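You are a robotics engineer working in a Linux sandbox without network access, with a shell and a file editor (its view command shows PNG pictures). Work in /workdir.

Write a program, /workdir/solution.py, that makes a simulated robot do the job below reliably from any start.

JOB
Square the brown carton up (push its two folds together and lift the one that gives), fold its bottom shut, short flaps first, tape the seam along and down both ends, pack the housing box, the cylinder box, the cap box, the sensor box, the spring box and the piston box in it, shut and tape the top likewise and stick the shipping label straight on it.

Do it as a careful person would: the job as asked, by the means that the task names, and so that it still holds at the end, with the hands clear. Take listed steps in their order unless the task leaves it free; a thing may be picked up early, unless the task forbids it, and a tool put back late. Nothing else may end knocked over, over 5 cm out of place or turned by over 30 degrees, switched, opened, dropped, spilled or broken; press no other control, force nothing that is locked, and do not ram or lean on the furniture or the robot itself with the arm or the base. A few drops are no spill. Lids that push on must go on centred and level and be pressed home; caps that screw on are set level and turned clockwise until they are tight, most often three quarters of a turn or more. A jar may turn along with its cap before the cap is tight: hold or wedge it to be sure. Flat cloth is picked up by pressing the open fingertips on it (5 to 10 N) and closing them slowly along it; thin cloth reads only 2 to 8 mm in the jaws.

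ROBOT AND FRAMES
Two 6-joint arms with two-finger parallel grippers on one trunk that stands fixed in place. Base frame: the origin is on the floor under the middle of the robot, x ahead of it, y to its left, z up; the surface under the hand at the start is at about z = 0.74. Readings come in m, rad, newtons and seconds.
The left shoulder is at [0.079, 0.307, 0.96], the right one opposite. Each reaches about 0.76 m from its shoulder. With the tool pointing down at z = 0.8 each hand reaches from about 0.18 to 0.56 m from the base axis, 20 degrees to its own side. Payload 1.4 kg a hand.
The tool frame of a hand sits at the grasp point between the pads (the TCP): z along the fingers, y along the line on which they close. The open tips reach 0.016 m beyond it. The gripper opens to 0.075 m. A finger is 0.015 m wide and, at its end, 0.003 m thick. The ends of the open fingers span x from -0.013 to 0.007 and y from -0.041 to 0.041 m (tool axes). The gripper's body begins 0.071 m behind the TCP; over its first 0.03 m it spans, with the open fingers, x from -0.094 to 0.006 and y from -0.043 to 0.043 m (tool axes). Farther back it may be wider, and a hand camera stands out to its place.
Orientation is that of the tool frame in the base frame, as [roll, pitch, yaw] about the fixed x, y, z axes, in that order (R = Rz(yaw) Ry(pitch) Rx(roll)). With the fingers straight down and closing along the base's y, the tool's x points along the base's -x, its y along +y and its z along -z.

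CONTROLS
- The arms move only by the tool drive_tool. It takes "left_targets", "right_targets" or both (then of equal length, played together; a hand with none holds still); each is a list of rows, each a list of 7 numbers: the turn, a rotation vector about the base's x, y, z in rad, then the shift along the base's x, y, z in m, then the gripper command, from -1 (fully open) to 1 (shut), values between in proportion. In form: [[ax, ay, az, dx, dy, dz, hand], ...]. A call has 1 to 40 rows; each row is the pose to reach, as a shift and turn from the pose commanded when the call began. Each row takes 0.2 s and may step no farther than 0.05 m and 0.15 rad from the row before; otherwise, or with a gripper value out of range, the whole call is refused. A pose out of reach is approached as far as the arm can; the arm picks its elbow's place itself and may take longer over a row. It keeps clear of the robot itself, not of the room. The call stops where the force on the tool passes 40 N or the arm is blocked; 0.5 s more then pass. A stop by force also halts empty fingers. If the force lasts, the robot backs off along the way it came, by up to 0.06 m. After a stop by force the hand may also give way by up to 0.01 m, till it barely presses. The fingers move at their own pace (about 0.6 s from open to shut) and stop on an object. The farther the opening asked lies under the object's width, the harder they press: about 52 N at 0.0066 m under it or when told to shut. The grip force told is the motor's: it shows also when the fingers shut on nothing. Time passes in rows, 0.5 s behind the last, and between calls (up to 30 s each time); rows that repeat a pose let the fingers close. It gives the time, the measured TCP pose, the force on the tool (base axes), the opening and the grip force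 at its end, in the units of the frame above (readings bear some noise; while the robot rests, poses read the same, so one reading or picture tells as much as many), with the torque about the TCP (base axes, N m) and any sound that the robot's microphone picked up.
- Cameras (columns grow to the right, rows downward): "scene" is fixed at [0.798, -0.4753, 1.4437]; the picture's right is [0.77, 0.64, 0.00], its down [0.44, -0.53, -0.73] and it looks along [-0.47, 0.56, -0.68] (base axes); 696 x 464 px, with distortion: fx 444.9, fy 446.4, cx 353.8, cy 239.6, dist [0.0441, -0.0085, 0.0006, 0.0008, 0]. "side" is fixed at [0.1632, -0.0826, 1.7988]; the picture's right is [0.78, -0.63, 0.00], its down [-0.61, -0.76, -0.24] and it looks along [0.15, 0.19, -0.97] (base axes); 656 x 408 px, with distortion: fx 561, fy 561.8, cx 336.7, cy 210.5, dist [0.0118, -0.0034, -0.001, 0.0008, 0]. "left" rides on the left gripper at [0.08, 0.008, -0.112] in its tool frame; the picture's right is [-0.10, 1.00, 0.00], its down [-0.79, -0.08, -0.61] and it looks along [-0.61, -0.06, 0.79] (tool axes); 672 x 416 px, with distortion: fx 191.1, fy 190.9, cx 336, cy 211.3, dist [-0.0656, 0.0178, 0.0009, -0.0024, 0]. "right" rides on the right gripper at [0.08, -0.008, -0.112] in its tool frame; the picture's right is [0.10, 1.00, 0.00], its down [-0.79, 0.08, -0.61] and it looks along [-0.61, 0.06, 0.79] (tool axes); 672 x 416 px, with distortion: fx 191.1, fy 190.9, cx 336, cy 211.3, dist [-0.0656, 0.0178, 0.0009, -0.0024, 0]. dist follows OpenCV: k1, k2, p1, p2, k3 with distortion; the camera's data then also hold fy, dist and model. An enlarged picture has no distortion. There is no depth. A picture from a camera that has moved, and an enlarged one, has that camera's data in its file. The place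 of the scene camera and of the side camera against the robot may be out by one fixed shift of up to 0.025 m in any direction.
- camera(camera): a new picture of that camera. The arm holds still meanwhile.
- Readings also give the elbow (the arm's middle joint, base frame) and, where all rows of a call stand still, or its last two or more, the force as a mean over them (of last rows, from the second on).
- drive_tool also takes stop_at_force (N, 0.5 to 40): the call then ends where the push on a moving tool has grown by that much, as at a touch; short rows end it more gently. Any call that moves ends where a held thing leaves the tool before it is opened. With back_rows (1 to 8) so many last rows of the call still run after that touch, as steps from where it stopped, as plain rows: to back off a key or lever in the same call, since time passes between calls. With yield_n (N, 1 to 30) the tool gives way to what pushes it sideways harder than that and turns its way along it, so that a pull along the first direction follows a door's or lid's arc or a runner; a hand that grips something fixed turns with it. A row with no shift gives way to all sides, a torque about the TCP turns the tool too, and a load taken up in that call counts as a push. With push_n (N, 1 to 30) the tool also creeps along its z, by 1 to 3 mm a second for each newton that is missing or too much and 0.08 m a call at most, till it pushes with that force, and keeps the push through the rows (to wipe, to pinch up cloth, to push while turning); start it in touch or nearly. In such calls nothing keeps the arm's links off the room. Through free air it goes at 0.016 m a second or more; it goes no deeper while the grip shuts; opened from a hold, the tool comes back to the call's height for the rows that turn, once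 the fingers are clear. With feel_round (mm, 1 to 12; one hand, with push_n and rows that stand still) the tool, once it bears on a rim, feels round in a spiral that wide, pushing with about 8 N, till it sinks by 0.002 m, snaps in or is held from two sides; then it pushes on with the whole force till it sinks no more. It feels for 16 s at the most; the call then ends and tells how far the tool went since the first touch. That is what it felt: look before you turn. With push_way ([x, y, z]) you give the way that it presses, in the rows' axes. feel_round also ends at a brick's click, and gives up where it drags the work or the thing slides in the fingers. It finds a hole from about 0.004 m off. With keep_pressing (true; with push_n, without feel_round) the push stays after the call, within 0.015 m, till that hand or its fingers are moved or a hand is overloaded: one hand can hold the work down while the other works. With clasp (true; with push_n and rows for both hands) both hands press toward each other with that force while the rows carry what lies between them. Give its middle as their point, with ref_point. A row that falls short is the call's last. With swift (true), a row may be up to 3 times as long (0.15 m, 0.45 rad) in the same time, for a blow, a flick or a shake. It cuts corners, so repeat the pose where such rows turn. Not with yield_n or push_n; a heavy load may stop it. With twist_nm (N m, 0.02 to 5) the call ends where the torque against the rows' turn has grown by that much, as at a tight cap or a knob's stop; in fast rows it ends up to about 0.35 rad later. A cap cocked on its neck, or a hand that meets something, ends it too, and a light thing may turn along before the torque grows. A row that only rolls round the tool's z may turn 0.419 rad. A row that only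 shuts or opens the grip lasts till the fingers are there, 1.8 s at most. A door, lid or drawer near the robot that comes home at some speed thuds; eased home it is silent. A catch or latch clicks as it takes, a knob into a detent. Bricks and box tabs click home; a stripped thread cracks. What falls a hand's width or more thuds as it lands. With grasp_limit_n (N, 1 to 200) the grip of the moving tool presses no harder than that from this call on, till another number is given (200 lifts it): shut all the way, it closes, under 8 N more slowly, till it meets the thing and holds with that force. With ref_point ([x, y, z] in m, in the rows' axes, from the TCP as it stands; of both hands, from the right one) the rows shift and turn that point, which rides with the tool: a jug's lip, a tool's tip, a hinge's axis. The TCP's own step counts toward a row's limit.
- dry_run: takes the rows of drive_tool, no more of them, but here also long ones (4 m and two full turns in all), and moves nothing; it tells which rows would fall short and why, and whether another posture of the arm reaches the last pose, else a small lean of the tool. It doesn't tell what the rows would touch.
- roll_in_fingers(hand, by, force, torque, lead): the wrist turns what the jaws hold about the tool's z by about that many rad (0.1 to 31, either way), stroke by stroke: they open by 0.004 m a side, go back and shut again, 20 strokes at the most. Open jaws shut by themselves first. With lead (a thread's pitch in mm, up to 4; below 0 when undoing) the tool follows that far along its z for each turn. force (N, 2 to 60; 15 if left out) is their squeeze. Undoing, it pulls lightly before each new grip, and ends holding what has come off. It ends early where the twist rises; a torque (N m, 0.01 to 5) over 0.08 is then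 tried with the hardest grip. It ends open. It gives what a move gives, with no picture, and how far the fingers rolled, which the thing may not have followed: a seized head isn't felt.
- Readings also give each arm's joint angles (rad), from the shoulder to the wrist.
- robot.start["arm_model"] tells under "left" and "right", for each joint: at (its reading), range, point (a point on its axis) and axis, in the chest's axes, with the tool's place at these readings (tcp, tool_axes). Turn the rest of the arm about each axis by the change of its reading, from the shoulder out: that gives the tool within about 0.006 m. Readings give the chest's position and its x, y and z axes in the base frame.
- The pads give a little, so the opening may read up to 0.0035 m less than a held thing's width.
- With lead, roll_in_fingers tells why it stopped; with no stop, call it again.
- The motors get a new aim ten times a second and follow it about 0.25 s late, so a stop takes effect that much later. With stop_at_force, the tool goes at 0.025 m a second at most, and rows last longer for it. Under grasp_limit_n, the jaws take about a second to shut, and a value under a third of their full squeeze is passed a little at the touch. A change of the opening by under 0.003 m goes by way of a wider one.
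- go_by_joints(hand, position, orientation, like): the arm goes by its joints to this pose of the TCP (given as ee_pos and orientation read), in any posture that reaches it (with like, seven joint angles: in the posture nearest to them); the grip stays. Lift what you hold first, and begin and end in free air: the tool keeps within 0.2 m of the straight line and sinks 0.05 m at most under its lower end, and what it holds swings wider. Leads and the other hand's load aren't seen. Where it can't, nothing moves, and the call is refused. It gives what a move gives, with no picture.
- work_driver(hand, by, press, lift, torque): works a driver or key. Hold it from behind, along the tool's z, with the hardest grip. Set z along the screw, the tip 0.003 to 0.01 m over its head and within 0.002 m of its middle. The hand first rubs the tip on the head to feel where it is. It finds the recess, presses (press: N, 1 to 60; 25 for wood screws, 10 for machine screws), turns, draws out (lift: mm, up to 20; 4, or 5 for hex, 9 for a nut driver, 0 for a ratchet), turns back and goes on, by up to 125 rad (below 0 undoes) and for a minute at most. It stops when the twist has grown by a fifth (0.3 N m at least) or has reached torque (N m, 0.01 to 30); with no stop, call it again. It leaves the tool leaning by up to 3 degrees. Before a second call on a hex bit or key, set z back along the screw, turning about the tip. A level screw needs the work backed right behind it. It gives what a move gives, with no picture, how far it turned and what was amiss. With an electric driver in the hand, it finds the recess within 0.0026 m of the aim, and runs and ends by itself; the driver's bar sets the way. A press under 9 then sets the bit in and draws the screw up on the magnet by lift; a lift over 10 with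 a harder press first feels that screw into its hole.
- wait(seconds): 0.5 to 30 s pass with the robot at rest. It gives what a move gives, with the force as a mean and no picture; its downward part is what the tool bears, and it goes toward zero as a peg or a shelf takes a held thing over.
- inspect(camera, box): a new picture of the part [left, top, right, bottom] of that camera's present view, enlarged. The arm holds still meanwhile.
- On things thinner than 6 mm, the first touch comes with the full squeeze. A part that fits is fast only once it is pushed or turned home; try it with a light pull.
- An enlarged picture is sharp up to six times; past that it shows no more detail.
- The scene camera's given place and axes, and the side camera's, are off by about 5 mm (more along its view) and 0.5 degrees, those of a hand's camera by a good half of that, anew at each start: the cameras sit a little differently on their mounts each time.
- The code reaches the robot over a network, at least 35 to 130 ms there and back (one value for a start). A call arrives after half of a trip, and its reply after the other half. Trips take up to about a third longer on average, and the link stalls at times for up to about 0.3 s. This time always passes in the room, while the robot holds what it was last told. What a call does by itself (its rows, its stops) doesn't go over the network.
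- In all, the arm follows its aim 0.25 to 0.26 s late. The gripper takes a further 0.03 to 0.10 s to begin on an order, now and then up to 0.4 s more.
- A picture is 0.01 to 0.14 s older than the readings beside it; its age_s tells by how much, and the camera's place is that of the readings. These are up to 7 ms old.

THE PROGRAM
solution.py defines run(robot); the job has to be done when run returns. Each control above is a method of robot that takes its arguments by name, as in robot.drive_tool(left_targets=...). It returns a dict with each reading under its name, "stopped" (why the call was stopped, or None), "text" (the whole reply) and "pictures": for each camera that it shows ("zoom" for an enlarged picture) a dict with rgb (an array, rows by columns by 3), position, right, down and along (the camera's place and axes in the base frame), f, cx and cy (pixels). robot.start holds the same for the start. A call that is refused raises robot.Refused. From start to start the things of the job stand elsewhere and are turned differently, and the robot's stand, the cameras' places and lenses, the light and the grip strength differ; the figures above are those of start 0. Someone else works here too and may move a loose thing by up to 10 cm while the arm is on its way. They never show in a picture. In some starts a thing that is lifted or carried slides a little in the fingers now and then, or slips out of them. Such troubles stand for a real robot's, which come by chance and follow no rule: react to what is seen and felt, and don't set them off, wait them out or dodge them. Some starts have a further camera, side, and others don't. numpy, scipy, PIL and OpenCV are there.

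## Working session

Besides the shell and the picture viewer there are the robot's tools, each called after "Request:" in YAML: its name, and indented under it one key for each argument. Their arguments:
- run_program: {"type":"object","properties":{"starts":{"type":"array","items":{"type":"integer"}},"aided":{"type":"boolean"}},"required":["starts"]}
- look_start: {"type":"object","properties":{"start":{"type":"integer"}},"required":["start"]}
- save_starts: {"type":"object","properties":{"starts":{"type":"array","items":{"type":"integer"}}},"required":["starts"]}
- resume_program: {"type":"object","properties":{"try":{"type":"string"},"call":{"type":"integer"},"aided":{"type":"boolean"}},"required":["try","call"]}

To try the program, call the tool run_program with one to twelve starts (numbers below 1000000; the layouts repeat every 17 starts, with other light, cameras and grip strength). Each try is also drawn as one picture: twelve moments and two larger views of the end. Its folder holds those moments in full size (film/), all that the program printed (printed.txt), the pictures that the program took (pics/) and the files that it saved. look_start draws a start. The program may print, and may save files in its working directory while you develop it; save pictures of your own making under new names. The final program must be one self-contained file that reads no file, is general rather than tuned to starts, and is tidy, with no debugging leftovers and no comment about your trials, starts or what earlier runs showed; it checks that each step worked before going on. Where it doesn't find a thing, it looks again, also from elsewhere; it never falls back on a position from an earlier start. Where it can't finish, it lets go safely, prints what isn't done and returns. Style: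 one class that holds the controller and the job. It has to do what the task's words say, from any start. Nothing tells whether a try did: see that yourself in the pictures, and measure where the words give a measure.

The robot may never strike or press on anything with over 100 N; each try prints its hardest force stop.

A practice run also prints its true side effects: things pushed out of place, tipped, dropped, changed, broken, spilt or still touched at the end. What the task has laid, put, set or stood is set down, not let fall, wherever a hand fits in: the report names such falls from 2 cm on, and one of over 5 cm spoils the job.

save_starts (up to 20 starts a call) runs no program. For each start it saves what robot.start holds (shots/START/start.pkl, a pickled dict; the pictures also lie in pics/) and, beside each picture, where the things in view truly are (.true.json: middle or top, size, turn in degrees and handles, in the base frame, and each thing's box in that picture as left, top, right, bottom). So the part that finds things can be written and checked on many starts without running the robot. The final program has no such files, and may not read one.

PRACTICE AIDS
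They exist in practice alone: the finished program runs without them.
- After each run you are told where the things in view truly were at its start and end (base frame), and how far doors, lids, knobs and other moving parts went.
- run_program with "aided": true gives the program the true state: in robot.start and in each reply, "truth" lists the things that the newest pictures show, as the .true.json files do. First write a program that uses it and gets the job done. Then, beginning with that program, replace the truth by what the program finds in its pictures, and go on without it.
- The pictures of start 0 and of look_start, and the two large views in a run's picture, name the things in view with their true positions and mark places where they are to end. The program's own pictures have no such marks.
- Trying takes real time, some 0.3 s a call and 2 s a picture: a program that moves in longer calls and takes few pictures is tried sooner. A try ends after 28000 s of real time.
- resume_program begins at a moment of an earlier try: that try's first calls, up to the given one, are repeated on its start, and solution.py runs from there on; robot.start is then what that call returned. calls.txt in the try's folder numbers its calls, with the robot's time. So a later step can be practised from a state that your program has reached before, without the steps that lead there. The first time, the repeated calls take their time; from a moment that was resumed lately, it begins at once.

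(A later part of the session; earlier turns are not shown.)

```bash
cd /workdir; cat src/e_moves.py
```

```text
# ---------------------------------------------------------------- recipes
# In the frame of the carton's site x runs along the carton to the right and y away from the robot.

def leaning(along, away, x):
    """A tool that points down, then by one angle along x and by another away from the robot."""
    return turn(X, away) @ frame(sin(along) * X - cos(along) * Z, x=x)


def watching(height, yaw, hands):
    """Each hand turns its camera to the end of the carton on its own side."""
    def steps(*choice):
        aims = {}
        for hand, (around, above, distance, roll) in zip(hands, np.reshape(choice, (-1, 4))):
            back = SIDE[hand] * cos(above) * heading(around) + sin(above) * Z
            rot = frame(-back, x=Z) @ turn(Z, -SIDE[hand] * roll) @ turn(Y, 10)
            aims[hand] = touching(height * Z + distance * back, rot, WIDE, at=EYE)
        return [Step(**aims)]

    return Recipe(steps, [choice for hand in hands for choice in (
        (-120, np.clip(-90 - 20 * SIDE[hand] - yaw, -55, 55), 120), (25, 42, 55), (0.3, 0.38, 0.48), (-20, 70, 120))])


def carrying(take, give, shift, friction=0.0):
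    """Takes hold as one recipe says, goes to another site and lets go as another says, backwards."""
    def steps(*choice):
        first, last = take.steps(*choice), give.steps(*choice)
        way = first[-1:]
        for share in np.linspace(0, 1, 4 + int(abs(shift[2]) / 15))[1:]:
            aims = {hand: blend(aim, getattr(last[-1], hand), share) for hand, aim in aims_of(first[-1]).items()}
            for hand, aim in aims_of(*at_site(share * shift, [Step(**aims)])).items():
                aims[hand] = aim._replace(force=aim.force + friction * unit(aim.pos - getattr(way[-1], hand).pos))
            way.append(Step(**aims, pace=0.01, hold=2 * int(share)))
        return first + way[1:] + at_site(shift, [later._replace(**aims_of(step), grips=None)
                                                 for step, later in zip(last[::-1], last[-1:] + last[::-1])])

    return Recipe(steps, take.choices)


def pressing():
    """Both hands press on the flat carton, so that it slides along with them."""
    def steps(*choice):
        def both(height, force, **how):
            return Step(*(touching(vec(x, y, TABLE + height), leaning(along, away, heading(yaw)), 0, -force * Z)
                          for x, y, along, away, yaw in (choice[:5], choice[5:])), **how)

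        return [both(0.1, 0), both(0.025, 0), both(0.008, 4, pace=0.005, hold=1)]

    return Recipe(steps, [(-0.08, -0.05, 0.02), (-0.04, 0, 0.04), (-15, 15, 35), (-10, 10, 40), (-150, -90, -30),
                          (0.13, 0.19, 0.23), (-0.04, 0, 0.04), (-35, -15, 15), (-10, 10, 40), (-150, -90, -30)])


def squaring():
    """The shut fingertips push the folds together, level with the creases; the right one lifts its fold over."""
    def steps(aside, spare, *leans):
        def tip(side, x, z, force):
            return touching(vec(x, aside, TABLE + z), leaning(-32 * side, leans[side > 0], -Y - 0.22 * side * X), 0,
                            force, CORNER)

        def left(back=0.0, up=0.0, force=ZERO):
            return tip(-1, -END - back, 0.0025 + up, force)

        def right(angle, radius=0.15, push=0):
            return tip(1, 0.111 + radius * cos(angle), 0.007 + radius * sin(angle), -push * X)

        beside = right(0, 0.152 + spare)
        return [Step(left(spare, 0.1), shifted(beside, 0.1 * Z)), Step(left(spare, 0.02), shifted(beside, 0.02 * Z)),
                Step(left(spare, -0.003, -5 * Z), shifted(beside, -0.008 * Z, force=-5 * Z), 0.004, 1),
                Step(left(spare, 0.002), beside, 0.004), Step(left(0.002), right(0, 0.155), 0.004, exact=True),
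                Step(left(-0.005), right(0, 0.146), 0.004),
                *(Step(left(0, 0, push * X - min(push, 5) * Z), right(angle, 0.15 - angle / 25000, push), 0.008)
                  for angle, push in ((0, 16), (12, 16), (25, 13), (45, 6), (60, 4), (80, 3), (105, 2))),
                Step(left(0.01, 0.05), right(108, 0.145)), Step(left(0.12, 0.2)),
                *(Step(None, right(angle, radius), 0.008, hold) for angle, radius, hold in
                  ((125, 0.143, 0), (148, 0.143, 8), (138, 0.153, 0), (120, 0.158, 0), (100, 0.164, 0),
                   (75, 0.172, 0), (65, 0.21, 0)))]

    return Recipe(steps, [(-0.025, -0.005, 0.02), (0.005, 0.011, 0.012), (2, 7, 35), (2, 7, 35)])


def rolling(depth, height, near, above, middle=0.0):
    """Clasps the ends off centre and lifts, so that the carton tips a quarter turn away from the robot.

    `depth` and `height` are the carton's half sizes; the clasp is `near` and `above` from its middle.
    """
    def steps(along_left, along_right, lean_left, lean_right):
        def both(point, spare, **how):
            aims = []
            for side, along, lean in ((-1, along_left, lean_left), (1, along_right, lean_right)):
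                rot = leaning(-side * along, lean, -Y - 0.42 * side * X)
                aims.append(touching(point + side * (END + 0.002 + spare) * X, rot, 0,
                                     ZERO if spare else -7 * side * X, CORNER))
            return at_site((0, middle, 0), [Step(*aims, **how)])[0]

        start, end = vec(0, -near, TABLE + height + above), vec(0, above, TABLE + depth + near)
        apex = vec(0, above, TABLE + np.hypot(depth + near, height + above) + 0.012)
        return [both(start + 0.11 * Z, 0.04), both(start, 0.025), both(start, 0.003, pace=0.01, exact=True),
                both(start, 0, pace=0.005, hold=1), both(apex, 0, pace=0.005, hold=4), both(end, 0, pace=0.005, hold=3),
                both(end, 0.025, pace=0.01), both(end + 0.06 * Z, 0.05)]

    return Recipe(steps, [(28, 36, 45), (28, 36, 45), (0, 25, 55), (0, 25, 55)])


OFF_MIDDLE = (RIM - FACE) / 2
ROLL_DOWN = rolling(FLANK, RIM - OFF_MIDDLE, 0.055, 0.05)
ROLL_OVER = rolling(RIM - OFF_MIDDLE, FLANK, 0.009, 0.006, middle=-OFF_MIDDLE)


def pinching(corner):
    """Both hands pinch the upright short flaps of the tube."""
    def steps(*leans):
        def both(height, opening, **how):
            return Step(*(Aim(vec(side * (END - CARD / 2), 0, TABLE + RIM + SHORT_HINGE + FLAP + height),
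                              turn(Z, corner - 90) @ leaning(0, lean, -Y), opening)
                          for side, lean in zip((-1, 1), leans)), **how)

        return [both(0.035, 0.04), both(-0.013, 0.04, pace=0.015), both(-0.013, 0, hold=4, grips=CARD),
                both(-0.009, 0)]

    return Recipe(steps, [(0, 15, 45), (0, 15, 45)])


TUCKING_SITE = vec(0.39, 0, -75)


def tucking(centre, deepest):
    """The open fingertips bend both short flaps inward, far past level, because they spring back."""
    def on_flap(side, lean, angle, force, up):
        inward, radius = -side * X, np.interp(angle, (30, 110, 150), (0.062, 0.04, 0.05))
        normal = sin(angle) * Z - cos(angle) * inward
        point = (vec(side * (END - CARD / 2), 0, centre + SHORT_HINGE + up)
                 + radius * (sin(angle) * inward + cos(angle) * Z) + CARD / 2 * normal)
        rot = leaning(-side * np.interp(angle, (110, 150, 175), (35, 22, 4)), lean, -inward)
        return touching(point, rot, 0.05, -force * normal, CORNER)

    def steps(*leans):
        def both(angle, force=0, up=0.0, **how):
            return Step(*(on_flap(side, lean, angle, force, up) for side, lean in zip((-1, 1), leans)), **how)

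        angles = np.linspace(10, deepest, 9)
        return [both(-25, up=0.04), both(-20), *(both(angle, 4, pace=0.008) for angle in angles),
                both(deepest, 4, hold=7), *(both(angle, pace=0.015) for angle in angles[-2:2:-2]), both(40, up=0.05)]

    return Recipe(steps, [(-5, 3, 9), (-5, 3, 9)])


def on_far_flap(centre, x, along, angle=0, opening=0, up=0.0, force=ZERO, torque=ZERO):
    """The left hand at the rim of the far long flap, which is folded by this angle."""
    hinge, rot = vec(x, FLANK - CARD / 2, centre + LONG_HINGE), leaning(along, angle, -X)
    pos = hinge + turn(X, angle) @ ((0.06 + up) * Z)
    return Aim(pos, rot, opening, force, rot.T @ (hinge - pos), torque)


def towing(centre, bent=0):
    """The left hand pinches the far flap, which stands bent by this angle."""
    def steps(x, along):
        pinch = partial(on_far_flap, centre, x, along, bent)
        return [Step(pinch(0.04, 0.05)), Step(pinch(0.04), pace=0.015), Step(pinch(), hold=4, grips=CARD)]

    return Recipe(steps, [(-0.08, -0.02, 0.04), (-20, 10, 50)])


TUBE_WEIGHT = 1.5
HOIST_CHOICES = [(-0.04, -0.01, 0.01), (-20, 15, 50), (18, 28, 40)]


def hoisting(corner=88):
    """A finger lifts the upper near flap of the lying tube till it lines up with the hand, which then pinches it."""
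    def steps(x, along, first):
        def at(tilt, opening=0, above=0.0, back=0.0, by=ZERO):
            rim = vec(WIDTH * cos(corner), 0.015 - back - 2 * RIM, 1.5 * CARD + WIDTH * sin(corner) + above)
            return Aim(vec(x, RIM, TABLE) + turn(X, -tilt) @ rim + by, leaning(along, 90 - max(tilt, first), -X),
                       opening, TUBE_WEIGHT * by.any() * Z)

        astride = at(0, 0.05, 0.002, -0.002)
        return [Step(shifted(astride, turn(X, -first) @ (-0.06 * Y))), Step(astride, pace=0.012, exact=True),
                Step(at(first / 2, 0.034, 0.01), pace=0.008), Step(at(first, 0.014, 0.004), pace=0.008),
                Step(at(first), hold=4, grips=CARD), Step(at(first + 6, by=0.01 * Z), pace=0.008),
                Step(at(62, by=vec(0, -0.125, 0.022)), pace=0.008, grips=CARD)]

    return Recipe(steps, HOIST_CHOICES)


def dangling():
    """The left hand holds the upright tube by its far flap, just clear of the table."""
    def steps(x, along, _):
        *way, pinch = towing(TABLE + RIM).steps(x, along)
        return [*way, pinch, Step(shifted(pinch.left, 0.022 * Z, force=TUBE_WEIGHT * Z), pace=0.005, hold=2)]

    return Recipe(steps, HOIST_CHOICES)


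HOLD_CHOICES = [(-0.085, -0.07, -0.055), (25, 38, 55)]


def holding_down(centre, x, along, force, angle=90, tilt=0, opening=0.05):
    """The left hand's open fingertips on the far flap, and on both long flaps once they are shut."""
    normal = sin(angle) * Z + cos(angle) * Y
    point = (vec(x + 0.008, FLANK - CARD / 2, centre + LONG_HINGE + 0.003 * (1 - tilt / 62))
             + np.interp(angle, (65, 90), (0.055, 0.05)) * (cos(angle) * Z - sin(angle) * Y) + CARD * normal)
    aim = touching(point, leaning(along, tilt, -X), opening, -force * normal, CORNER + opening / 2 * Y)
    return aim._replace(at=CORNER) if force > 12 else aim


NEAR_CHOICES = [(-0.02, -0.005, 0.04), (-45, -25, 0), (20, 30, 50), (-130, -90, -30)]


def on_near_flap(centre, x, along, away, yaw, angle, force=0, up=0.0):
    """The right hand's shut fingertips on the outside of the near long flap."""
    normal = sin(angle) * Z - cos(angle) * Y
    point = (vec(x, CARD / 2 - FLANK, centre + LONG_HINGE + up) + 0.007 * normal
             + np.interp(angle, (40, 90), (0.062, 0.052)) * (sin(angle) * Y + cos(angle) * Z))
    return touching(point, leaning(along, away, heading(yaw)), 0, -force * normal)


def folding_near(near, backing):
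    """Steps in which the right hand folds the near flap; `backing` gives the left hand's aim against a level push."""
    return [Step(backing(force * cos(angle)), near(angle, force), 0.01)
            for angle, force in ((0, 2), (20, 9), (45, 8.5), (70, 9), (90, 10))]


def shutting_bottom(bent=0):
    """The left hand folds the far flap part of the way and backs the tube, while the right one folds the near flap."""
    def steps(x, along, right_x, *right):
        def far(angle, backing=0.0):
            return on_far_flap(TABLE + RIM, x, along, angle, force=vec(0, -0.8 * backing, -6),
                               torque=vec(0.3 + angle / 400, 0, 0.8 * backing * (x - right_x)))

        near, down = partial(on_near_flap, TABLE + RIM, right_x, *right), partial(holding_down, TABLE + RIM, x, along)
        above, *pinch = towing(TABLE + RIM, bent).steps(x, along)
        return [above._replace(right=near(-25, 0, 0.03)), *pinch, Step(far(15), near(-20)), Step(far(26)),
                *folding_near(near, partial(far, 26)), Step(far(45), near(90, 12), 0.01), Step(far(62), pace=0.01),
                *(Step(down(10, *how), pace=0.01)
                  for how in ((62, 55, 0.015), (64, 40, 0.03), (68, 20, 0.045), (75,), (90,))),
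                Step(down(18), pace=0.01, hold=2, short=0.003), Step(right=near(90), pace=0.01),
                Step(right=near(0, 0, 0.04))]

    return Recipe(steps, HOLD_CHOICES + NEAR_CHOICES)


def pressing_shut(centre, along, near):
    """Steps that fold the near flap while the left hand presses on the far one, and leave that hand on both."""
    down = partial(holding_down, centre, -0.072, along)
    back = down(19, 90, -14, 0.012)
    return [Step(back, pace=0.01, hold=1),
            *folding_near(near, lambda push: back._replace(force=back.force - 0.4 * push * Y)),
            Step(down(10, 90, -14), near(90, 12), 0.008), Step(down(18), pace=0.01, hold=2, short=0.003),
            Step(right=near(90), pace=0.01), Step(right=near(0, 0, 0.04))]


def shutting_top(bent=0):
    """Shuts the far flap and then the near one over the packed carton's short flaps, which spring up.

    Till the far flap holds them, the sloping edge of the right hand's fingers lies level on the rims of both.
    """
    def steps(along, hold_along, bridge_away, *right):
        def far(angle):
            return pinch(angle, force=-3 * Z, torque=(0.3 + angle / 400) * X)

        def bridge(height, force=0):
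            aim = touching(vec(-0.055, -0.024, TABLE + FACE + SHORT_HINGE + height), leaning(-37, bridge_away, -X), 0,
                           -force * Z, TIP - 0.008 * X)
            return aim._replace(at=vec(-0.05, 0, -0.017))

        def down(force, angle=90, tilt=0, opening=0.05):
            x, lean = (np.interp(tilt, (-14, 35), ends) for ends in ((-0.076, -0.092), (hold_along, along)))
            return holding_down(TABLE + FACE, x, lean, force, angle, tilt, opening)

        near, pinch = partial(on_near_flap, TABLE + FACE, *right), partial(on_far_flap, TABLE + FACE, -0.096, along)
        return [Step(pinch(bent, 0.04, 0.045), bridge(0.1)), Step(pinch(bent, 0.04), bridge(0.04), 0.015),
                Step(right=bridge(-0.006, 7), pace=0.006, hold=1, short=0.016), Step(pinch(bent), hold=4, grips=CARD),
                Step(far(15)), Step(far(40), hold=1, grips=CARD),
                Step(right=bridge(0.1), pace=0.012), Step(right=near(-25, 0, 0.045)), Step(far(53), near(-20)),
                Step(far(74), near(0), 0.01, 1),
                *(Step(down(*how), near(0, 2), 0.008) for how in (
                    (8, 73, 60, 0.011), (8, 73, 35, 0.018), (10, 77, 15, 0.026), (12, 90, -14, 0.03))),
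                *pressing_shut(TABLE + FACE, hold_along, near)]

    return Recipe(steps, [(66, 70, 76), (15, 28, 45), (-5, 3, 10)] + NEAR_CHOICES)


def shutting_again(centre, bent):
    """Presses down long flaps that have sprung back, the far one to this angle."""
    def steps(along, *right):
        far = partial(holding_down, centre, -0.072, along, tilt=-14, opening=0.012)
        near = partial(on_near_flap, centre, *right)
        return [Step(shifted(far(0, 15), 0.02 * Z), near(-25, 0, 0.03)), Step(far(0, bent - 15), near(-20), 0.015),
                *(Step(far(force, angle), near(0, 2), 0.008) for force, angle in np.linspace((3, bent), (12, 90), 4)),
                *pressing_shut(centre, along, near)]

    return Recipe(steps, [(15, 30, 55)] + NEAR_CHOICES)


# A grasp is the pose of the tool in the frame of what it holds.
GUN_GRASP = vec(-0.045, -0.0175, -0.003), leaning(30, 0, X)
GUN_LOAD = Load("gun", np.array([
    *((x, -0.0175, 0, 0.016) for x in (-0.135, -0.11, -0.085)), (0.12, -0.038, 0, 0.028),
    *((*vec(0.035, 0.0095, 0) + 0.028 * heading(angle), 0.028) for angle in range(0, 360, 60))]), 4.3, 0.01 * X)


def holding(load, grasp, point, rot, at=ZERO, force=ZERO):
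    """The aim that gives a held thing this turn and brings its point `at` to the given point."""
    pos, back = -grasp[1].T @ grasp[0], grasp[1].T
    return touching(point, rot @ grasp[1], 0, force, pos + back @ at,
                    load=load._replace(balls=placed(load.balls, pos, back), centre=pos + back @ load.centre))


def taking(hand, held, width, opening):
    """Steps that take up a thing of this width; `held` is the aim that holds it where it lies."""
    empty = held._replace(load=NO_LOAD, opening=opening)
    return [Step(**{hand: aim}, **how) for aim, how in (
        (shifted(empty, 0.07 * Z), {}), (empty, {"pace": 0.012, "hold": 1}),
        (empty._replace(opening=0), {"hold": 4, "grips": width}), (shifted(held, 0.006 * Z), {"pace": 0.005}),
        (shifted(held, 0.07 * Z), {"pace": 0.015, "grips": width}))]


def taking_gun(grasp=GUN_GRASP):
    def steps(lean):
        handle = GUN_GRASP[0]
        held = holding(GUN_LOAD, grasp, handle + (TABLE + GUN_HEIGHT) * Z, turn(X, lean), handle)
        return taking("right", held, 0.022, 0.06)

    return Recipe(steps, [(-8, 0, 8)])


TAPING_SITE = vec(0.45, -0.05, -37)


def taping(centre, grasp=GUN_GRASP):
    """Rolls tape up the right end, along the seam and down the left end, and cuts it off.

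    The left hand holds the flaps till the tape does, and then backs the carton from beside the seam.
    """
    def steps(hold_x, hold_along, skew, back_x, back_y, back_along, back_away, back_yaw):
        def roll(x, z, tilt, along=0, up=0, **how):
            rot = turn(Z, skew * np.interp(tilt, (62, 88), (1, 0))) @ turn(Y, tilt) @ turn(X, 90)
            aim = holding(GUN_LOAD, grasp, vec(x, -0.002, centre + FACE + z), rot, ROLLER, vec(along, 0, up))
            return Step(right=aim, **{"pace": 0.006, **how})

        def back(y, along=0):
            return touching(vec(back_x, y, centre + FACE + 0.002), leaning(back_along, back_away, heading(back_yaw)),
                            0, vec(along, 0, -15))

        hold, out, radius = holding_down(centre, hold_x, hold_along, 18), END + ROLLER_RADIUS, ROLLER_RADIUS
        beside, behind = back(0.058), back(back_y)
        return [roll(out + 0.03, 0.03, 80, left=shifted(hold, 0.04 * Z)), Step(hold, pace=0.01),
                roll(out + 0.018, -0.052, 88, pace=0.02, exact=True),
                roll(out, -0.052, 88, -7, hold=2, left=hold._replace(force=hold.force + 2.5 * X)),
                roll(out, -0.017, 88, -6.5, 0.5, exact=True),
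                roll(out, -0.008, 88, -1.2, 0.5, left=hold), roll(out - 0.003, 0.017, 88, -1, 0.5),
                roll(END - 0.007, radius + 0.01, 88, -0.5, hold=1), roll(END - 0.012, radius, 88, -0.5, -7),
                roll(0.035, radius, 78, -0.5, -10, exact=True),
                Step(shifted(hold, ZERO), pace=0.01), Step(shifted(hold, vec(-0.02, 0.02, 0.04), opening=0)),
                Step(shifted(beside, 0.03 * Z)), Step(beside, pace=0.01),
                roll(-0.04, radius, 60, -0.5, -10), roll(0.025 - END, radius, 47, -0.5, -10),
                *(Step(aim, pace=0.015) for aim in (shifted(beside, 0.015 * Z), shifted(behind, 0.015 * Z), behind)),
                roll(0.004 - END, radius, 44, 0, -3.5), roll(-out - 0.003, 0.004, 43, 0, -0.5),
                roll(-out - 0.005, -0.015, 42), roll(-out, -0.012, 41, 3, -0.5, exact=True),
                roll(-out, -0.012, 40, 8, -0.5, left=back(back_y, -3), exact=True),
                roll(-out, -0.055, 40, 8, -0.5), roll(-out, -0.054, 62, 4, -1),
                roll(-out - 0.025, -0.05, 62, left=behind), roll(-out - 0.025, 0.05, 62, pace=0.015),
                Step(shifted(behind, 0.04 * Z), pace=0.015)]

    return Recipe(steps, HOLD_CHOICES + [(-6, 0, 6), (-0.05, -0.01, 0.03), (0, 0.008, 0.022), (-10, 15, 45),
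                                         (-56, -44, -20), (120, 180, 240)])


# Where each box goes in the carton: its middle, what it stands on, the grasp's place along it and the tool's lean.
Slot = namedtuple("Slot", "x y above grasp along")
SLOTS = {"housing": Slot(0.055, 0.03, 0, -0.037, 8), "cylinder": Slot(0.055, -0.03, 0, -0.037, 8),
         "cap": Slot(-0.036, -0.03, 0, 0.035, 0), "sensor": Slot(-0.032, 0.03, 0, 0.031, 0),
         "spring": Slot(0.004, -0.03, 0.036, 0.005, 4), "piston": Slot(0.004, 0.03, 0.03, 0.005, 4)}
CARTON_FLOOR = TABLE + 0.008
PACKING_SITE = vec(0.41, 0.0, -40)


def box_load(name):
    length, width, height = BOXES[name][1]
    return Load(name, np.array([(x * (length / 2 - 0.012), y * (width / 2 - 0.012), 0.014, 0.014)
                                for x in (-1, 0, 1) for y in (-1, 1)]), 0.8, height / 2 * Z)


def box_grasp(name, lean=0, pitch=0):
    slot = SLOTS[name]
    return touching(vec(slot.grasp, 0, BOXES[name][1][2] - 0.014), leaning(slot.along + pitch, lean, -X))[:2]


def taking_box(name):
    """Takes up a box, in the frame of its place."""
    def steps(*leans):
        held, width = holding(box_load(name), box_grasp(name, *leans), BOARD_TOP * Z, np.eye(3)), BOXES[name][1][1]
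        return taking("left", held, width, width + 0.02)

    return Recipe(steps, [(-25, 0, 25), (-10, 0, 10)])


def laying(stance):
    """Leans a box that stands on its end or edge over till it tips, and lets go."""
    wide, thick, tall = FALLEN[stance][1]
    load = NO_LOAD._replace(balls=np.array([(x * (wide / 2 - 0.012), 0, z, 0.014)
                                            for x in (-1, 0, 1) for z in (0.016, tall - 0.014)]))

    def steps(along, away):
        def at(angle):
            grasp = touching((tall - 0.018) * Z, leaning(along, away, -X))[:2]
            return holding(load, grasp, vec(0, -thick / 2, BOARD_TOP), turn(X, angle), -thick / 2 * Y)

        free = at(56)._replace(opening=thick + 0.012, load=NO_LOAD)
        return [*taking("left", at(0), thick, thick + 0.024)[:3], *(Step(at(angle), pace=0.008) for angle in (28, 56)),
                Step(free, hold=3), Step(shifted(free, -0.04 * free.rot[:, 2]), pace=0.005),
                Step(shifted(free, 0.06 * Z - 0.04 * free.rot[:, 2]))]

    return Recipe(steps, [(-30, 0, 30), (-45, -22, 0)])


def stowing(name, slid=ZERO):
    """Lowers a box between the upright flaps and sets it down in its slot; the fingers may have `slid` on it."""
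    slot, width = SLOTS[name], BOXES[name][1][1]
    grasp, opening = (box_grasp(name)[0] + slid, box_grasp(name)[1]), width + 0.006

    def steps(tilt):
        def at(x, y, z, along=0, force=0):
            rot, point = turn(X, 8 * y / 0.03) @ turn(Y, -along), vec(x, y, z)
            return holding(box_load(name), grasp, point, rot, slot.grasp * X, -force * Z)

        x, foot, back = slot.x + slot.grasp, CARTON_FLOOR + slot.above + 0.003, 0.014 * (slot.x < 0)
        way = [at(x, 0, TABLE + FACE + RIM + 0.018 + (0.044 + slot.grasp) * sin(tilt), tilt),
               at(x, 0.3 * slot.y, CARTON_FLOOR + 0.09, 0.3 * tilt), at(x - back, slot.y, CARTON_FLOOR + 0.05),
               at(x - back, slot.y, foot + 0.022), at(x, slot.y, foot + 0.018)]
        down = at(x, slot.y, foot, force=1.5)
        return [*(Step(aim, pace=0.012) for aim in way), Step(down, pace=0.006, hold=1, grips=width, short=0.018),
                Step(shifted(down, 0.001 * Z, opening=opening, load=NO_LOAD), hold=3),
                *(Step(aim._replace(opening=opening, load=NO_LOAD), pace=0.015) for aim in way[::-1])]

    return Recipe(steps, [(0, 15, 35)])


LABEL_LOAD = Load("label", np.array([(x, 0, z, 0.02) for x in (-0.025, 0.025) for z in (0.05, 0.1)]), 0, ZERO)
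LABEL_SPOT = vec(0, -0.036, 0)
CARTON_TOP = TABLE + 2 * FACE


def on_label(middle, back=0.0, up=0.0, opening=0, load=NO_LOAD):
    """The right hand at the free end of a label that lies with its middle at this point."""
    return touching(middle + vec(-0.043 - back, 0, up), turn(Y, 35) @ frame(X, x=-Y), opening, load=load)


def taking_label():
    """Pinches the end that sticks out of the feeder and peels the label off."""
    at = partial(on_label, (TABLE + FEEDER_HEIGHT) * Z)
    return [Step(right=at(0.05, 0.06, 0.035)), Step(right=at(0.025, 0.01, 0.035), pace=0.015),
            Step(right=at(0, -0.001, 0.035), pace=0.005, exact=True), Step(right=at(0, 0.002), hold=4),
            Step(right=at(0.01, 0.02), pace=0.005), Step(right=at(0.04, 0.11, load=LABEL_LOAD), pace=0.01)]


def labelling():
    """Lays the label on the near long flap, its hanging end first, and draws the fingers out from under it."""
    at = partial(on_label, LABEL_SPOT + CARTON_TOP * Z)
    return [Step(right=at(-0.03, 0.11, load=LABEL_LOAD)), Step(right=at(-0.03, 0.085), pace=0.01, exact=True),
            *(Step(right=at(0.1 * cos(angle) - 0.1, 0.1 * sin(angle)), pace=0.005) for angle in (45, 30, 18, 6)),
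            Step(right=at(0, 0.008, 0.012), hold=3), Step(right=at(0.028, 0.007, 0.012), pace=0.003),
            Step(right=at(0.04, 0.06, 0.012))]


def dabbing():
    """The fingertips press the label down spot by spot, in the frame of its place."""
    def steps(along):
        def at(x, opening, up, force=0):
            return touching(vec(x, 0, CARTON_TOP + up), leaning(along, 0, -X), opening, -force * Z)

        return [Step(right=at(-0.045, 0.054, 0.06)), *(
            step for opening, way in ((0.054, 1), (0.018, -1)) for x in np.linspace(-0.046, 0.046, 6)[::way]
            for step in (Step(right=at(x, opening, 0.008)), Step(right=at(x, opening, 0, 8), pace=0.008, hold=2),
                         Step(right=at(x, opening, 0.008), pace=0.012, hold=1))), Step(right=at(-0.045, 0.018, 0.06))]

    return Recipe(steps, [(-25, 0, 25)])
```

```bash
cd /workdir; cat src/f_core.py
```

```text
class Packer:
    """Controls the robot and does the job."""

    def __init__(self, robot):
        self.robot = robot
        self.readings = robot.start
        self.cameras = {name: picture for name, picture in robot.start["pictures"].items() if name != "zoom"}
        self.errors = {name: np.zeros(18 if name in HANDS else 6) for name in self.cameras}
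        self.casts = {}
        self.places = {}
        self.carton = self.gun_home = None
        self.lost_at = ZERO
        self.outcomes = ()
        self.done = set()
        self.room = self.table = np.full(FLOOR.shape[:2], 1, np.float32)
        self.sent = {hand: self.read_pose(hand) for hand in HANDS}
        self.aims = {hand: Aim(*self.sent[hand], WIDE) for hand in HANDS}
        self.unsure = set()
        self.drag = {hand: np.zeros(6) for hand in HANDS}

    # ------------------------------------------------------------ readings

    def call(self, control, **arguments):
        reply = getattr(self.robot, control)(**arguments)
        if "left_ee_pos" in reply:
            self.readings = reply
        return reply

    def read_pose(self, hand):
        return (vec(*self.readings[hand + "_ee_pos"]),
                Rotation.from_euler("xyz", self.readings[hand + "_orientation"]).as_matrix())

    def opening(self, hand):
        return self.readings[hand + "_opening"]

    def true_pose(self, hand, read=None, errors=None):
        """Where the tool truly is when its pose reads so."""
        errors = self.errors[hand] if errors is None else errors
        arm = chain(hand, joints_for(hand, *(read or self.read_pose(hand)))[0] + errors[:6])
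        tilt, pivot = from_rotvec(errors[15:18]), vec(0.4, 0, TABLE)
        return pivot + errors[12:15] + tilt @ (arm.tcp - pivot), tilt @ arm.rot

    def joints(self, hand, aim):
        """The joint angles, as they would read, that put the tool truly at the aim, and their room."""
        errors = self.errors[hand]
        tilt, pivot = from_rotvec(-errors[15:18]), vec(0.4, 0, TABLE)
        joints, room = joints_for(hand, pivot + tilt @ (aim.pos - errors[12:15] - pivot), tilt @ aim.rot)
        joints -= errors[:6]
        return joints, min(joint_room(joints), room + 0.1)

    def aim_at(self, hand, joints):
        return Aim(*self.true_pose(hand, chain(hand, vec(*joints))[:2]), self.aims[hand].opening,
                   load=self.aims[hand].load)

    # ------------------------------------------------------------ moving

    def command(self, hand, aim, drag):
        joints = loaded(hand, aim, self.joints(hand, aim)[0]) + drag
        return chain(hand, np.clip(joints, JOINT_RANGE[:, 0] + 0.02, JOINT_RANGE[:, 1] - 0.02))[:2]

    def move(self, *steps):
        """Takes the hands through the steps, in as few calls as may be."""
        paths = {hand: [self.aims[hand]] for step in steps for hand in aims_of(step)}
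        for index, step in enumerate(steps):
            ends = {hand: (path[-1], getattr(step, hand) or path[-1]) for hand, path in paths.items()}
            count = max(self.rows_between(hand, *ends[hand], step.pace) for hand in paths)
            for hand, (start, end) in ends.items():
                paths[hand] += [blend(start, end, row / count) for row in range(1, count + 1)] + [end] * step.hold
            if step.grips or step.short or step.exact or index == len(steps) - 1:
                for first in range(1, len(paths[hand]), 40):
                    self.drive({hand: path[first:first + 40] for hand, path in paths.items()})
                if step.exact:
                    self.settle(step)
                paths = {hand: [self.aims[hand]] for hand in paths}
                self.check(step)

    def miss(self, hand, aim):
        """From where the aim's point of the tool is to where it should be."""
        pos, rot = self.true_pose(hand)
        return aim.pos - pos + (aim.rot - rot) @ aim.at

    def check(self, step):
        for hand, aim in aims_of(step).items():
            if step.grips and not max(step.grips - 0.006, 0.0004) < self.opening(hand) < step.grips + 0.005:
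                raise RuntimeError(f"the {hand} hand does not hold what it should")
            if step.short and self.miss(hand, aim)[2] < -step.short:
                raise RuntimeError(f"the {hand} hand does not get down to where it should")

    def settle(self, step):
        """Nudges the hands till they are at their aims, but for the way in which they press."""
        for _ in range(3):
            nudged = {}
            for hand, aim in aims_of(step).items():
                miss = self.miss(hand, aim)
                miss -= unit(aim.force) * (miss @ unit(aim.force))
                if np.linalg.norm(miss) > 0.05:
                    raise RuntimeError(f"something holds the {hand} hand back")
                if np.linalg.norm(miss) > 0.0016:
                    nudge = np.clip(0.8 * miss, -0.012, 0.012)
                    nudged[hand] = [aim._replace(pos=self.aims[hand].pos + share * nudge) for share in (0.4, 0.8, 1)]
            if not nudged:
                return
            self.drive(nudged)

    def rows_between(self, hand, start, end, pace):
        (pos0, rot0), (pos1, rot1) = (self.command(hand, aim, 0) for aim in (start, end))
        return int(max(np.linalg.norm(pos1 - pos0) / pace, np.linalg.norm(to_rotvec(rot1 @ rot0.T)) / 0.12)) + 1

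    def rows_for(self, hand, path):
        """The rows that take a hand along a path, leading each joint by what its friction holds it back."""
        (sent_pos, sent_rot), before, rows = self.sent[hand], self.joints(hand, self.aims[hand])[0], [np.zeros(7)]
        for aim in path:
            joints, last = self.joints(hand, aim)[0], from_rotvec(rows[-1][:3])
            self.drag[hand], before = np.clip(self.drag[hand] + 2 * (joints - before), -JOINT_DRAG, JOINT_DRAG), joints
            pos, rot = self.command(hand, aim, self.drag[hand])
            turned = from_rotvec(at_most(to_rotvec(rot @ sent_rot.T @ last.T), 0.145)) @ last
            moved = rows[-1][3:6] + at_most(pos - sent_pos - rows[-1][3:6], 0.049)
            rows.append(np.r_[to_rotvec(turned), moved, 1 - 2 * aim.opening / WIDE])
        return np.array(rows)

    def drive(self, paths):
        """Sends the hands along paths of equal length, going on past rows that fall only a little short."""
        rows = {hand: self.rows_for(hand, path) for hand, path in paths.items()}
        reply = self.call("drive_tool", **{hand + "_targets": rows[hand][1:].tolist() for hand in paths})
        if reply["stopped"]:
            for hand in HANDS:
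                self.sent[hand] = self.read_pose(hand)
                self.aims[hand] = Aim(*self.true_pose(hand), self.aims[hand].opening, load=self.aims[hand].load)
            self.unsure = set(HANDS)
            raise RuntimeError(reply["stopped"])
        shorts = {hand: (int(row), float(metres), float(radians)) for hand, row, metres, radians in re.findall(
            r"(left|right) hand out of reach.*?row (\d+).*?short by (\S+) m and (\S+) rad", reply["text"])}
        done = min([row for row, _, _ in shorts.values()] + [len(path) for path in paths.values()])
        for hand, path in paths.items():
            (before, row), (_, metres, radians) = rows[hand][done - 1:done + 1], shorts.get(hand, ZERO)
            self.sent[hand] = (self.sent[hand][0] + row[3:6] + at_most((before - row)[3:6], metres),
                               from_rotvec(row[:3] + at_most((before - row)[:3], radians)) @ self.sent[hand][1])
            self.aims[hand] = path[done - 1]
        self.unsure |= set(shorts)
        for hand, (_, metres, radians) in shorts.items():
            if metres > 0.03 or radians > 0.14:
                self.aims[hand] = self.aim_at(hand, joints_for(hand, *self.sent[hand])[0])
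                raise RuntimeError(f"the {hand} hand cannot reach where it should")
        if any(path[done:] for path in paths.values()):
            self.drive({hand: path[done:] for hand, path in paths.items()})

    def body(self, hand, aim):
        joints, room = self.joints(hand, aim)
        told = loaded(hand, aim, joints)
        balls, arm = hand_balls(round(aim.opening, 3)), chain(hand, told)
        links = link_balls(arm)
        return Body(np.vstack([placed(np.vstack([balls, aim.load.balls]), aim.pos, aim.rot), links[-2:]]),
                    placed(balls, arm.tcp, arm.rot), links[:-2],
                    min(room - 0.1, joint_room(told), 2 * (JOINT_GIVE - np.abs(told - joints).max()),
                        6 * (TOOL_GIVE - np.linalg.norm(arm.tcp - aim.pos))))

    def clearance(self, own, other, solids):
        """The room to spare between one arm's body and the other's, the stand, walls and solids."""
        real = np.vstack([own.hand, own.links])
        least = min(gap(np.vstack([own.hand, own.told, own.links[-3:] + (0, 0, 0, 0.014)]), STAND) - 0.015,
                    gap(real, solids), (on_floor(self.room, real) - real[:, 3]).min())
        if other is not None:
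            least = min(least, apart(real, np.vstack([other.hand, other.links])) - 0.01,
                        apart(own.links, np.vstack(other[1:3])) - 0.05, apart(own.told, other.links) - 0.05)
        return least

    def obstacles(self, without=()):
        """The parts of all things that stand on the table."""
        parts = [TABLE_TOP] + (self.carton.parts() if self.carton and "carton" not in without else [])
        for name, place in self.places.items():
            if name not in without and name != "carton":
                parts += THINGS[name].model(*place)
        return parts

    def travel(self, hand, goal):
        """Takes a hand through free air to an aim, round whatever is in the way."""
        solids, other = planes(self.obstacles()), self.body(OTHER[hand], self.aims[OTHER[hand]])
        first, last = (np.clip(self.joints(hand, aim)[0], *JOINT_RANGE.T) for aim in (self.aims[hand], goal))

        def on_the_way(joints):
            return self.aim_at(hand, joints)._replace(opening=goal.opening)

        def spare(joints):
            return self.clearance(self.body(hand, on_the_way(joints)), other, solids)

        def between(stops):
            return np.vstack([np.linspace(a, b, int(np.abs((b - a) * JOINT_LEVER).sum() / 0.04) + 2)[1:]
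                              for a, b in zip(stops, stops[1:])])

        ends = [(joints, min(spare(joints), 0.02) - 0.003) for joints in (first, last)]
        chance = np.random.default_rng(0)
        detours = [[np.clip(first + share * (last - first) + chance.normal(0, size, 6) / np.sqrt(JOINT_LEVER),
                            JOINT_RANGE[:, 0] + 0.05, JOINT_RANGE[:, 1] - 0.05) for share in shares]
                   for size in np.linspace(0.05, 0.4, 250) for shares in ((0.5,), (0.1, 0.9))]
        best = (-np.inf, None)
        for stops in [[]] + detours:
            path, worst = between([first, *stops, last]), 0
            for joints in chance.permutation(path):
                wanted = min(0.02, *(end + 0.1 * np.abs((joints - at) * JOINT_LEVER).sum() for at, end in ends))
                worst = min(worst, spare(joints) - wanted)
                if worst < best[0]:
                    break
            else:
                best = (worst, path)
            if best[0] >= 0:
                break
        if best[0] < -0.022:
            raise RuntimeError(f"there is no free way for the {hand} hand")
        self.move(*(Step(**{hand: aim}, pace=0.04) for aim in [*map(on_the_way, best[1][:-1]), goal]))

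    def park(self, *hands):
        for hand in hands:
            if np.abs(self.joints(hand, self.aims[hand])[0] - PARKED).max() > 0.02:
                self.travel(hand, self.aim_at(hand, PARKED))
            if hand in self.unsure:
                self.unsure.remove(hand)
                self.call("go_by_joints", hand=hand, position=self.sent[hand][0].tolist(),
                          orientation=Rotation.from_matrix(self.sent[hand][1]).as_euler("xyz").tolist(),
                          like=list(self.readings[hand + "_joint angles"]))

    # ------------------------------------------------------------ planning

    def busy(self, hand):
        """Whether a hand presses on something or carries it."""
        return bool(self.aims[hand].force.any() or self.aims[hand].load.name)

    def margins(self, steps, solids):
        """For each aim of the steps, the room to spare in the joints and round the arm, in metres."""
        margins, bodies = [], {hand: self.body(hand, self.aims[hand]) for hand in HANDS if self.busy(hand)}
        for step in steps:
            bodies.update({hand: self.body(hand, aim) for hand, aim in aims_of(step).items()})
            for hand in aims_of(step):
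                margins += [0.1 * bodies[hand].room, self.clearance(bodies[hand], bodies.get(OTHER[hand]), solids)]
        return margins

    def footing(self, rim, solids, site):
        """The room to spare round a carton's rim at a site, and between its foot and the table's edge."""
        balls = placed(rim, vec(*site[:2], 0), turn(Z, site[2]))
        return [gap(balls, solids), on_floor(self.room, balls).min() - 0.02,
                on_floor(self.table, 0.75 * balls[:, :2] + 0.25 * site[:2]).min()]

    def plan(self, recipes, site, without=("carton",), roaming=None, reserved=()):
        """Chooses the recipes' arguments, and a site for a `roaming` carton, so that most room is left."""
        solids = planes(self.obstacles(without))
        footing = partial(self.footing, roaming and rim_balls(roaming), planes([*self.obstacles(without), *reserved]))
        sites = [(0.15, site[0], 0.65), (-0.4, site[1], 0.4), (-160, site[2], 30)] if roaming else []
        low, best, high = np.reshape(sum((list(recipe.choices) for recipe in recipes), sites), (-1, 3)).T
        liked = 1 + np.clip((best - low) / (high - low), 0.02, 0.98)

        @lru_cache(None)
        def judge(index, place, choice):
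            steps = recipes[index].steps(*choice)
            return steps, self.margins(at_site(place, steps), solids)

        def outcome(shares):
            values = iter(low + (shares - 1) * (high - low))
            place = vec(*islice(values, 3)) if roaming else site
            judged = [judge(index, tuple(place), tuple(islice(values, len(recipe.choices))))
                      for index, recipe in enumerate(recipes)]
            margins = sum((margins for _, margins in judged), [])
            if roaming:
                margins += footing(place) * 4 + [footing(on_way)[0] + EASE
                                                 for on_way in np.linspace(roaming.site, place, 6)[1:-1]]
            lack = np.maximum(1 - np.array(margins) / EASE, 0)
            return Plan(min(margins), place, [steps for steps, _ in judged],
                        np.r_[lack * (1 + np.minimum(lack, 3)), 0.7 * (shares - liked)])

        def cost(shares):
            return np.linalg.norm(outcome(shares).costs)

        if len(liked) == 0 or cost(liked) == 0:
            return outcome(liked)
        chance, starts = np.random.default_rng(0), [liked]
        for _ in range(6000 if roaming else 12):
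            shares = np.clip(liked + chance.normal(0.1, 0.15, len(liked)), 1.02, 1.98)
            shares[:len(sites)] = chance.uniform(1, 2, len(sites))
            if len(starts) < 120 and (not roaming or min(footing(low + (shares - 1) * (high - low))) > 0):
                starts.append(shares)
        ends = []
        for shares in sorted(starts, key=cost)[:5 if roaming else 2]:
            ends.append(optimize.least_squares(lambda x: outcome(x).costs, shares, bounds=(1, 2), diff_step=0.002,
                                               x_scale=0.03, ftol=0.003, max_nfev=25).x)
            if cost(ends[-1]) < 1:
                break
        return outcome(min(ends, key=cost))

    # ------------------------------------------------------------ looking

    def camera_pose(self, view, errors):
        pos, rot = view["given"]
        if view["camera"] not in HANDS:
            return pos + errors[:3], from_rotvec(errors[3:]) @ rot
        (read_pos, read_rot), (true_pos, true_rot) = view["read"], self.true_pose(view["camera"], view["read"], errors)
        return (true_pos + true_rot @ (read_rot.T @ (pos - read_pos) + errors[6:9]),
                true_rot @ from_rotvec(errors[9:12]) @ read_rot.T @ rot)

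    def optics(self, camera, picture):
        view = {"camera": camera, "read": camera in HANDS and self.read_pose(camera), "maps": {},
                "given": (vec(*picture["position"]), frame(vec(*picture["along"]), x=vec(*picture["right"]))),
                "focal": vec(picture["f"], picture.get("fy", picture["f"])),
                "middle": vec(picture["cx"], picture["cy"]), "dist": vec(*picture.get("dist", np.zeros(5)))}
        view["pose"] = self.camera_pose(view, self.errors[camera])
        return view

    def develop(self, camera, picture):
        """A picture with its optics, its colours freed of the cast, and a mask of the robot's arms."""
        view = self.optics(camera, picture)
        view["rgb"] = cv2.GaussianBlur(np.asarray(picture["rgb"], np.float32), (0, 0), 0.7)
        logs = np.log(view["rgb"] + 4)
        tone = np.dstack([logs[..., 0] - logs[..., 1], logs[..., 2] - logs[..., 1], logs.mean(2)])
        if camera not in self.casts:
            self.casts[camera] = colour_cast(view, tone)
        view["tone"] = tone - self.casts[camera]
        height, width = tone.shape[:2]
        grid = np.stack(np.meshgrid(np.arange(2, width, 4), np.arange(2, height, 4)), -1)
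        ways, hidden = rays(view, grid), False
        for hand in HANDS:
            balls = np.vstack(self.body(hand, Aim(*self.true_pose(hand), self.opening(hand)))[::2])
            offsets, radii = balls[:, :3] - view["pose"][0], balls[:, 3] + (0.003 if hand == camera else 0.01)
            tangents = (offsets ** 2).sum(1) - radii ** 2
            hidden |= (ways @ offsets[tangents > 0.003].T > np.sqrt(tangents[tangents > 0.003])).any(1)
        if view["pose"][0][0] < 0.2:
            hidden |= first_hits(view["pose"][0], ways, [BEAM])[1] == 0
        view["free"] = cv2.resize(1 - hidden.reshape(grid.shape[:2]).astype(np.float32), (width, height))
        return view

    def look(self, camera):
        return self.develop(camera, self.call("camera", camera=camera)["pictures"][camera])

    def watch(self, point, radius):
        """Enlarged views of a place from the fixed cameras."""
        views = []
        for camera in sorted(set(self.cameras) - set(HANDS)):
            optics = self.optics(camera, self.cameras[camera])
            half = radius * optics["focal"] / np.linalg.norm(point - optics["pose"][0])
            size = np.shape(self.cameras[camera]["rgb"])[1::-1]
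            box = np.clip(project(optics, point) + [-half, half], 0, size).astype(int)
            if (box[1] - box[0] > 0.8 * half).all():
                reply = self.call("inspect", camera=camera, box=box.ravel().tolist())
                views.append(self.develop(camera, reply["pictures"]["zoom"]))
        return views

    def find(self, name, views, region, least=0.45):
        """Seeks a thing within a region of FLOOR: its place, or None, and how well the views bear it out."""
        thing, others = THINGS[name], self.obstacles([name, "board"])
        best, merit = None, 0
        for middle in patches(mosaic(views, thing.colour, thing.height) * region, thing.width, region, thing.patches):
            near = best_views(views, vec(*middle, TABLE + thing.height), 0.02 + 0.7 * thing.width, 5)
            for view in near[:3]:
                rough = search([view], thing.model, middle, 0.015 + thing.width / 3, thing.yaws, others[1:],
                               0.004 + thing.width / 30)
                for _, *guess in rough[rough[:, 0] > max(merit, 0.15)][:2]:
                    place, _, share = fit([view], lambda x: thing.model(*x), guess, PLACE_DOUBT,
                                          (0.012, 0.007, 0.004), others[1:])
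                    if share > least and gap(np.array([[*place[:2], TABLE + 0.02, 0.015]]), planes(others)) > 0:
                        support = share * np.mean([search([each], thing.model, place[:2], 0.008, place[2:], others[1:],
                                                          0.004)[0, 0] for each in near])
                        best, merit = (place, support) if support > merit else (best, merit)
        return best, merit
```

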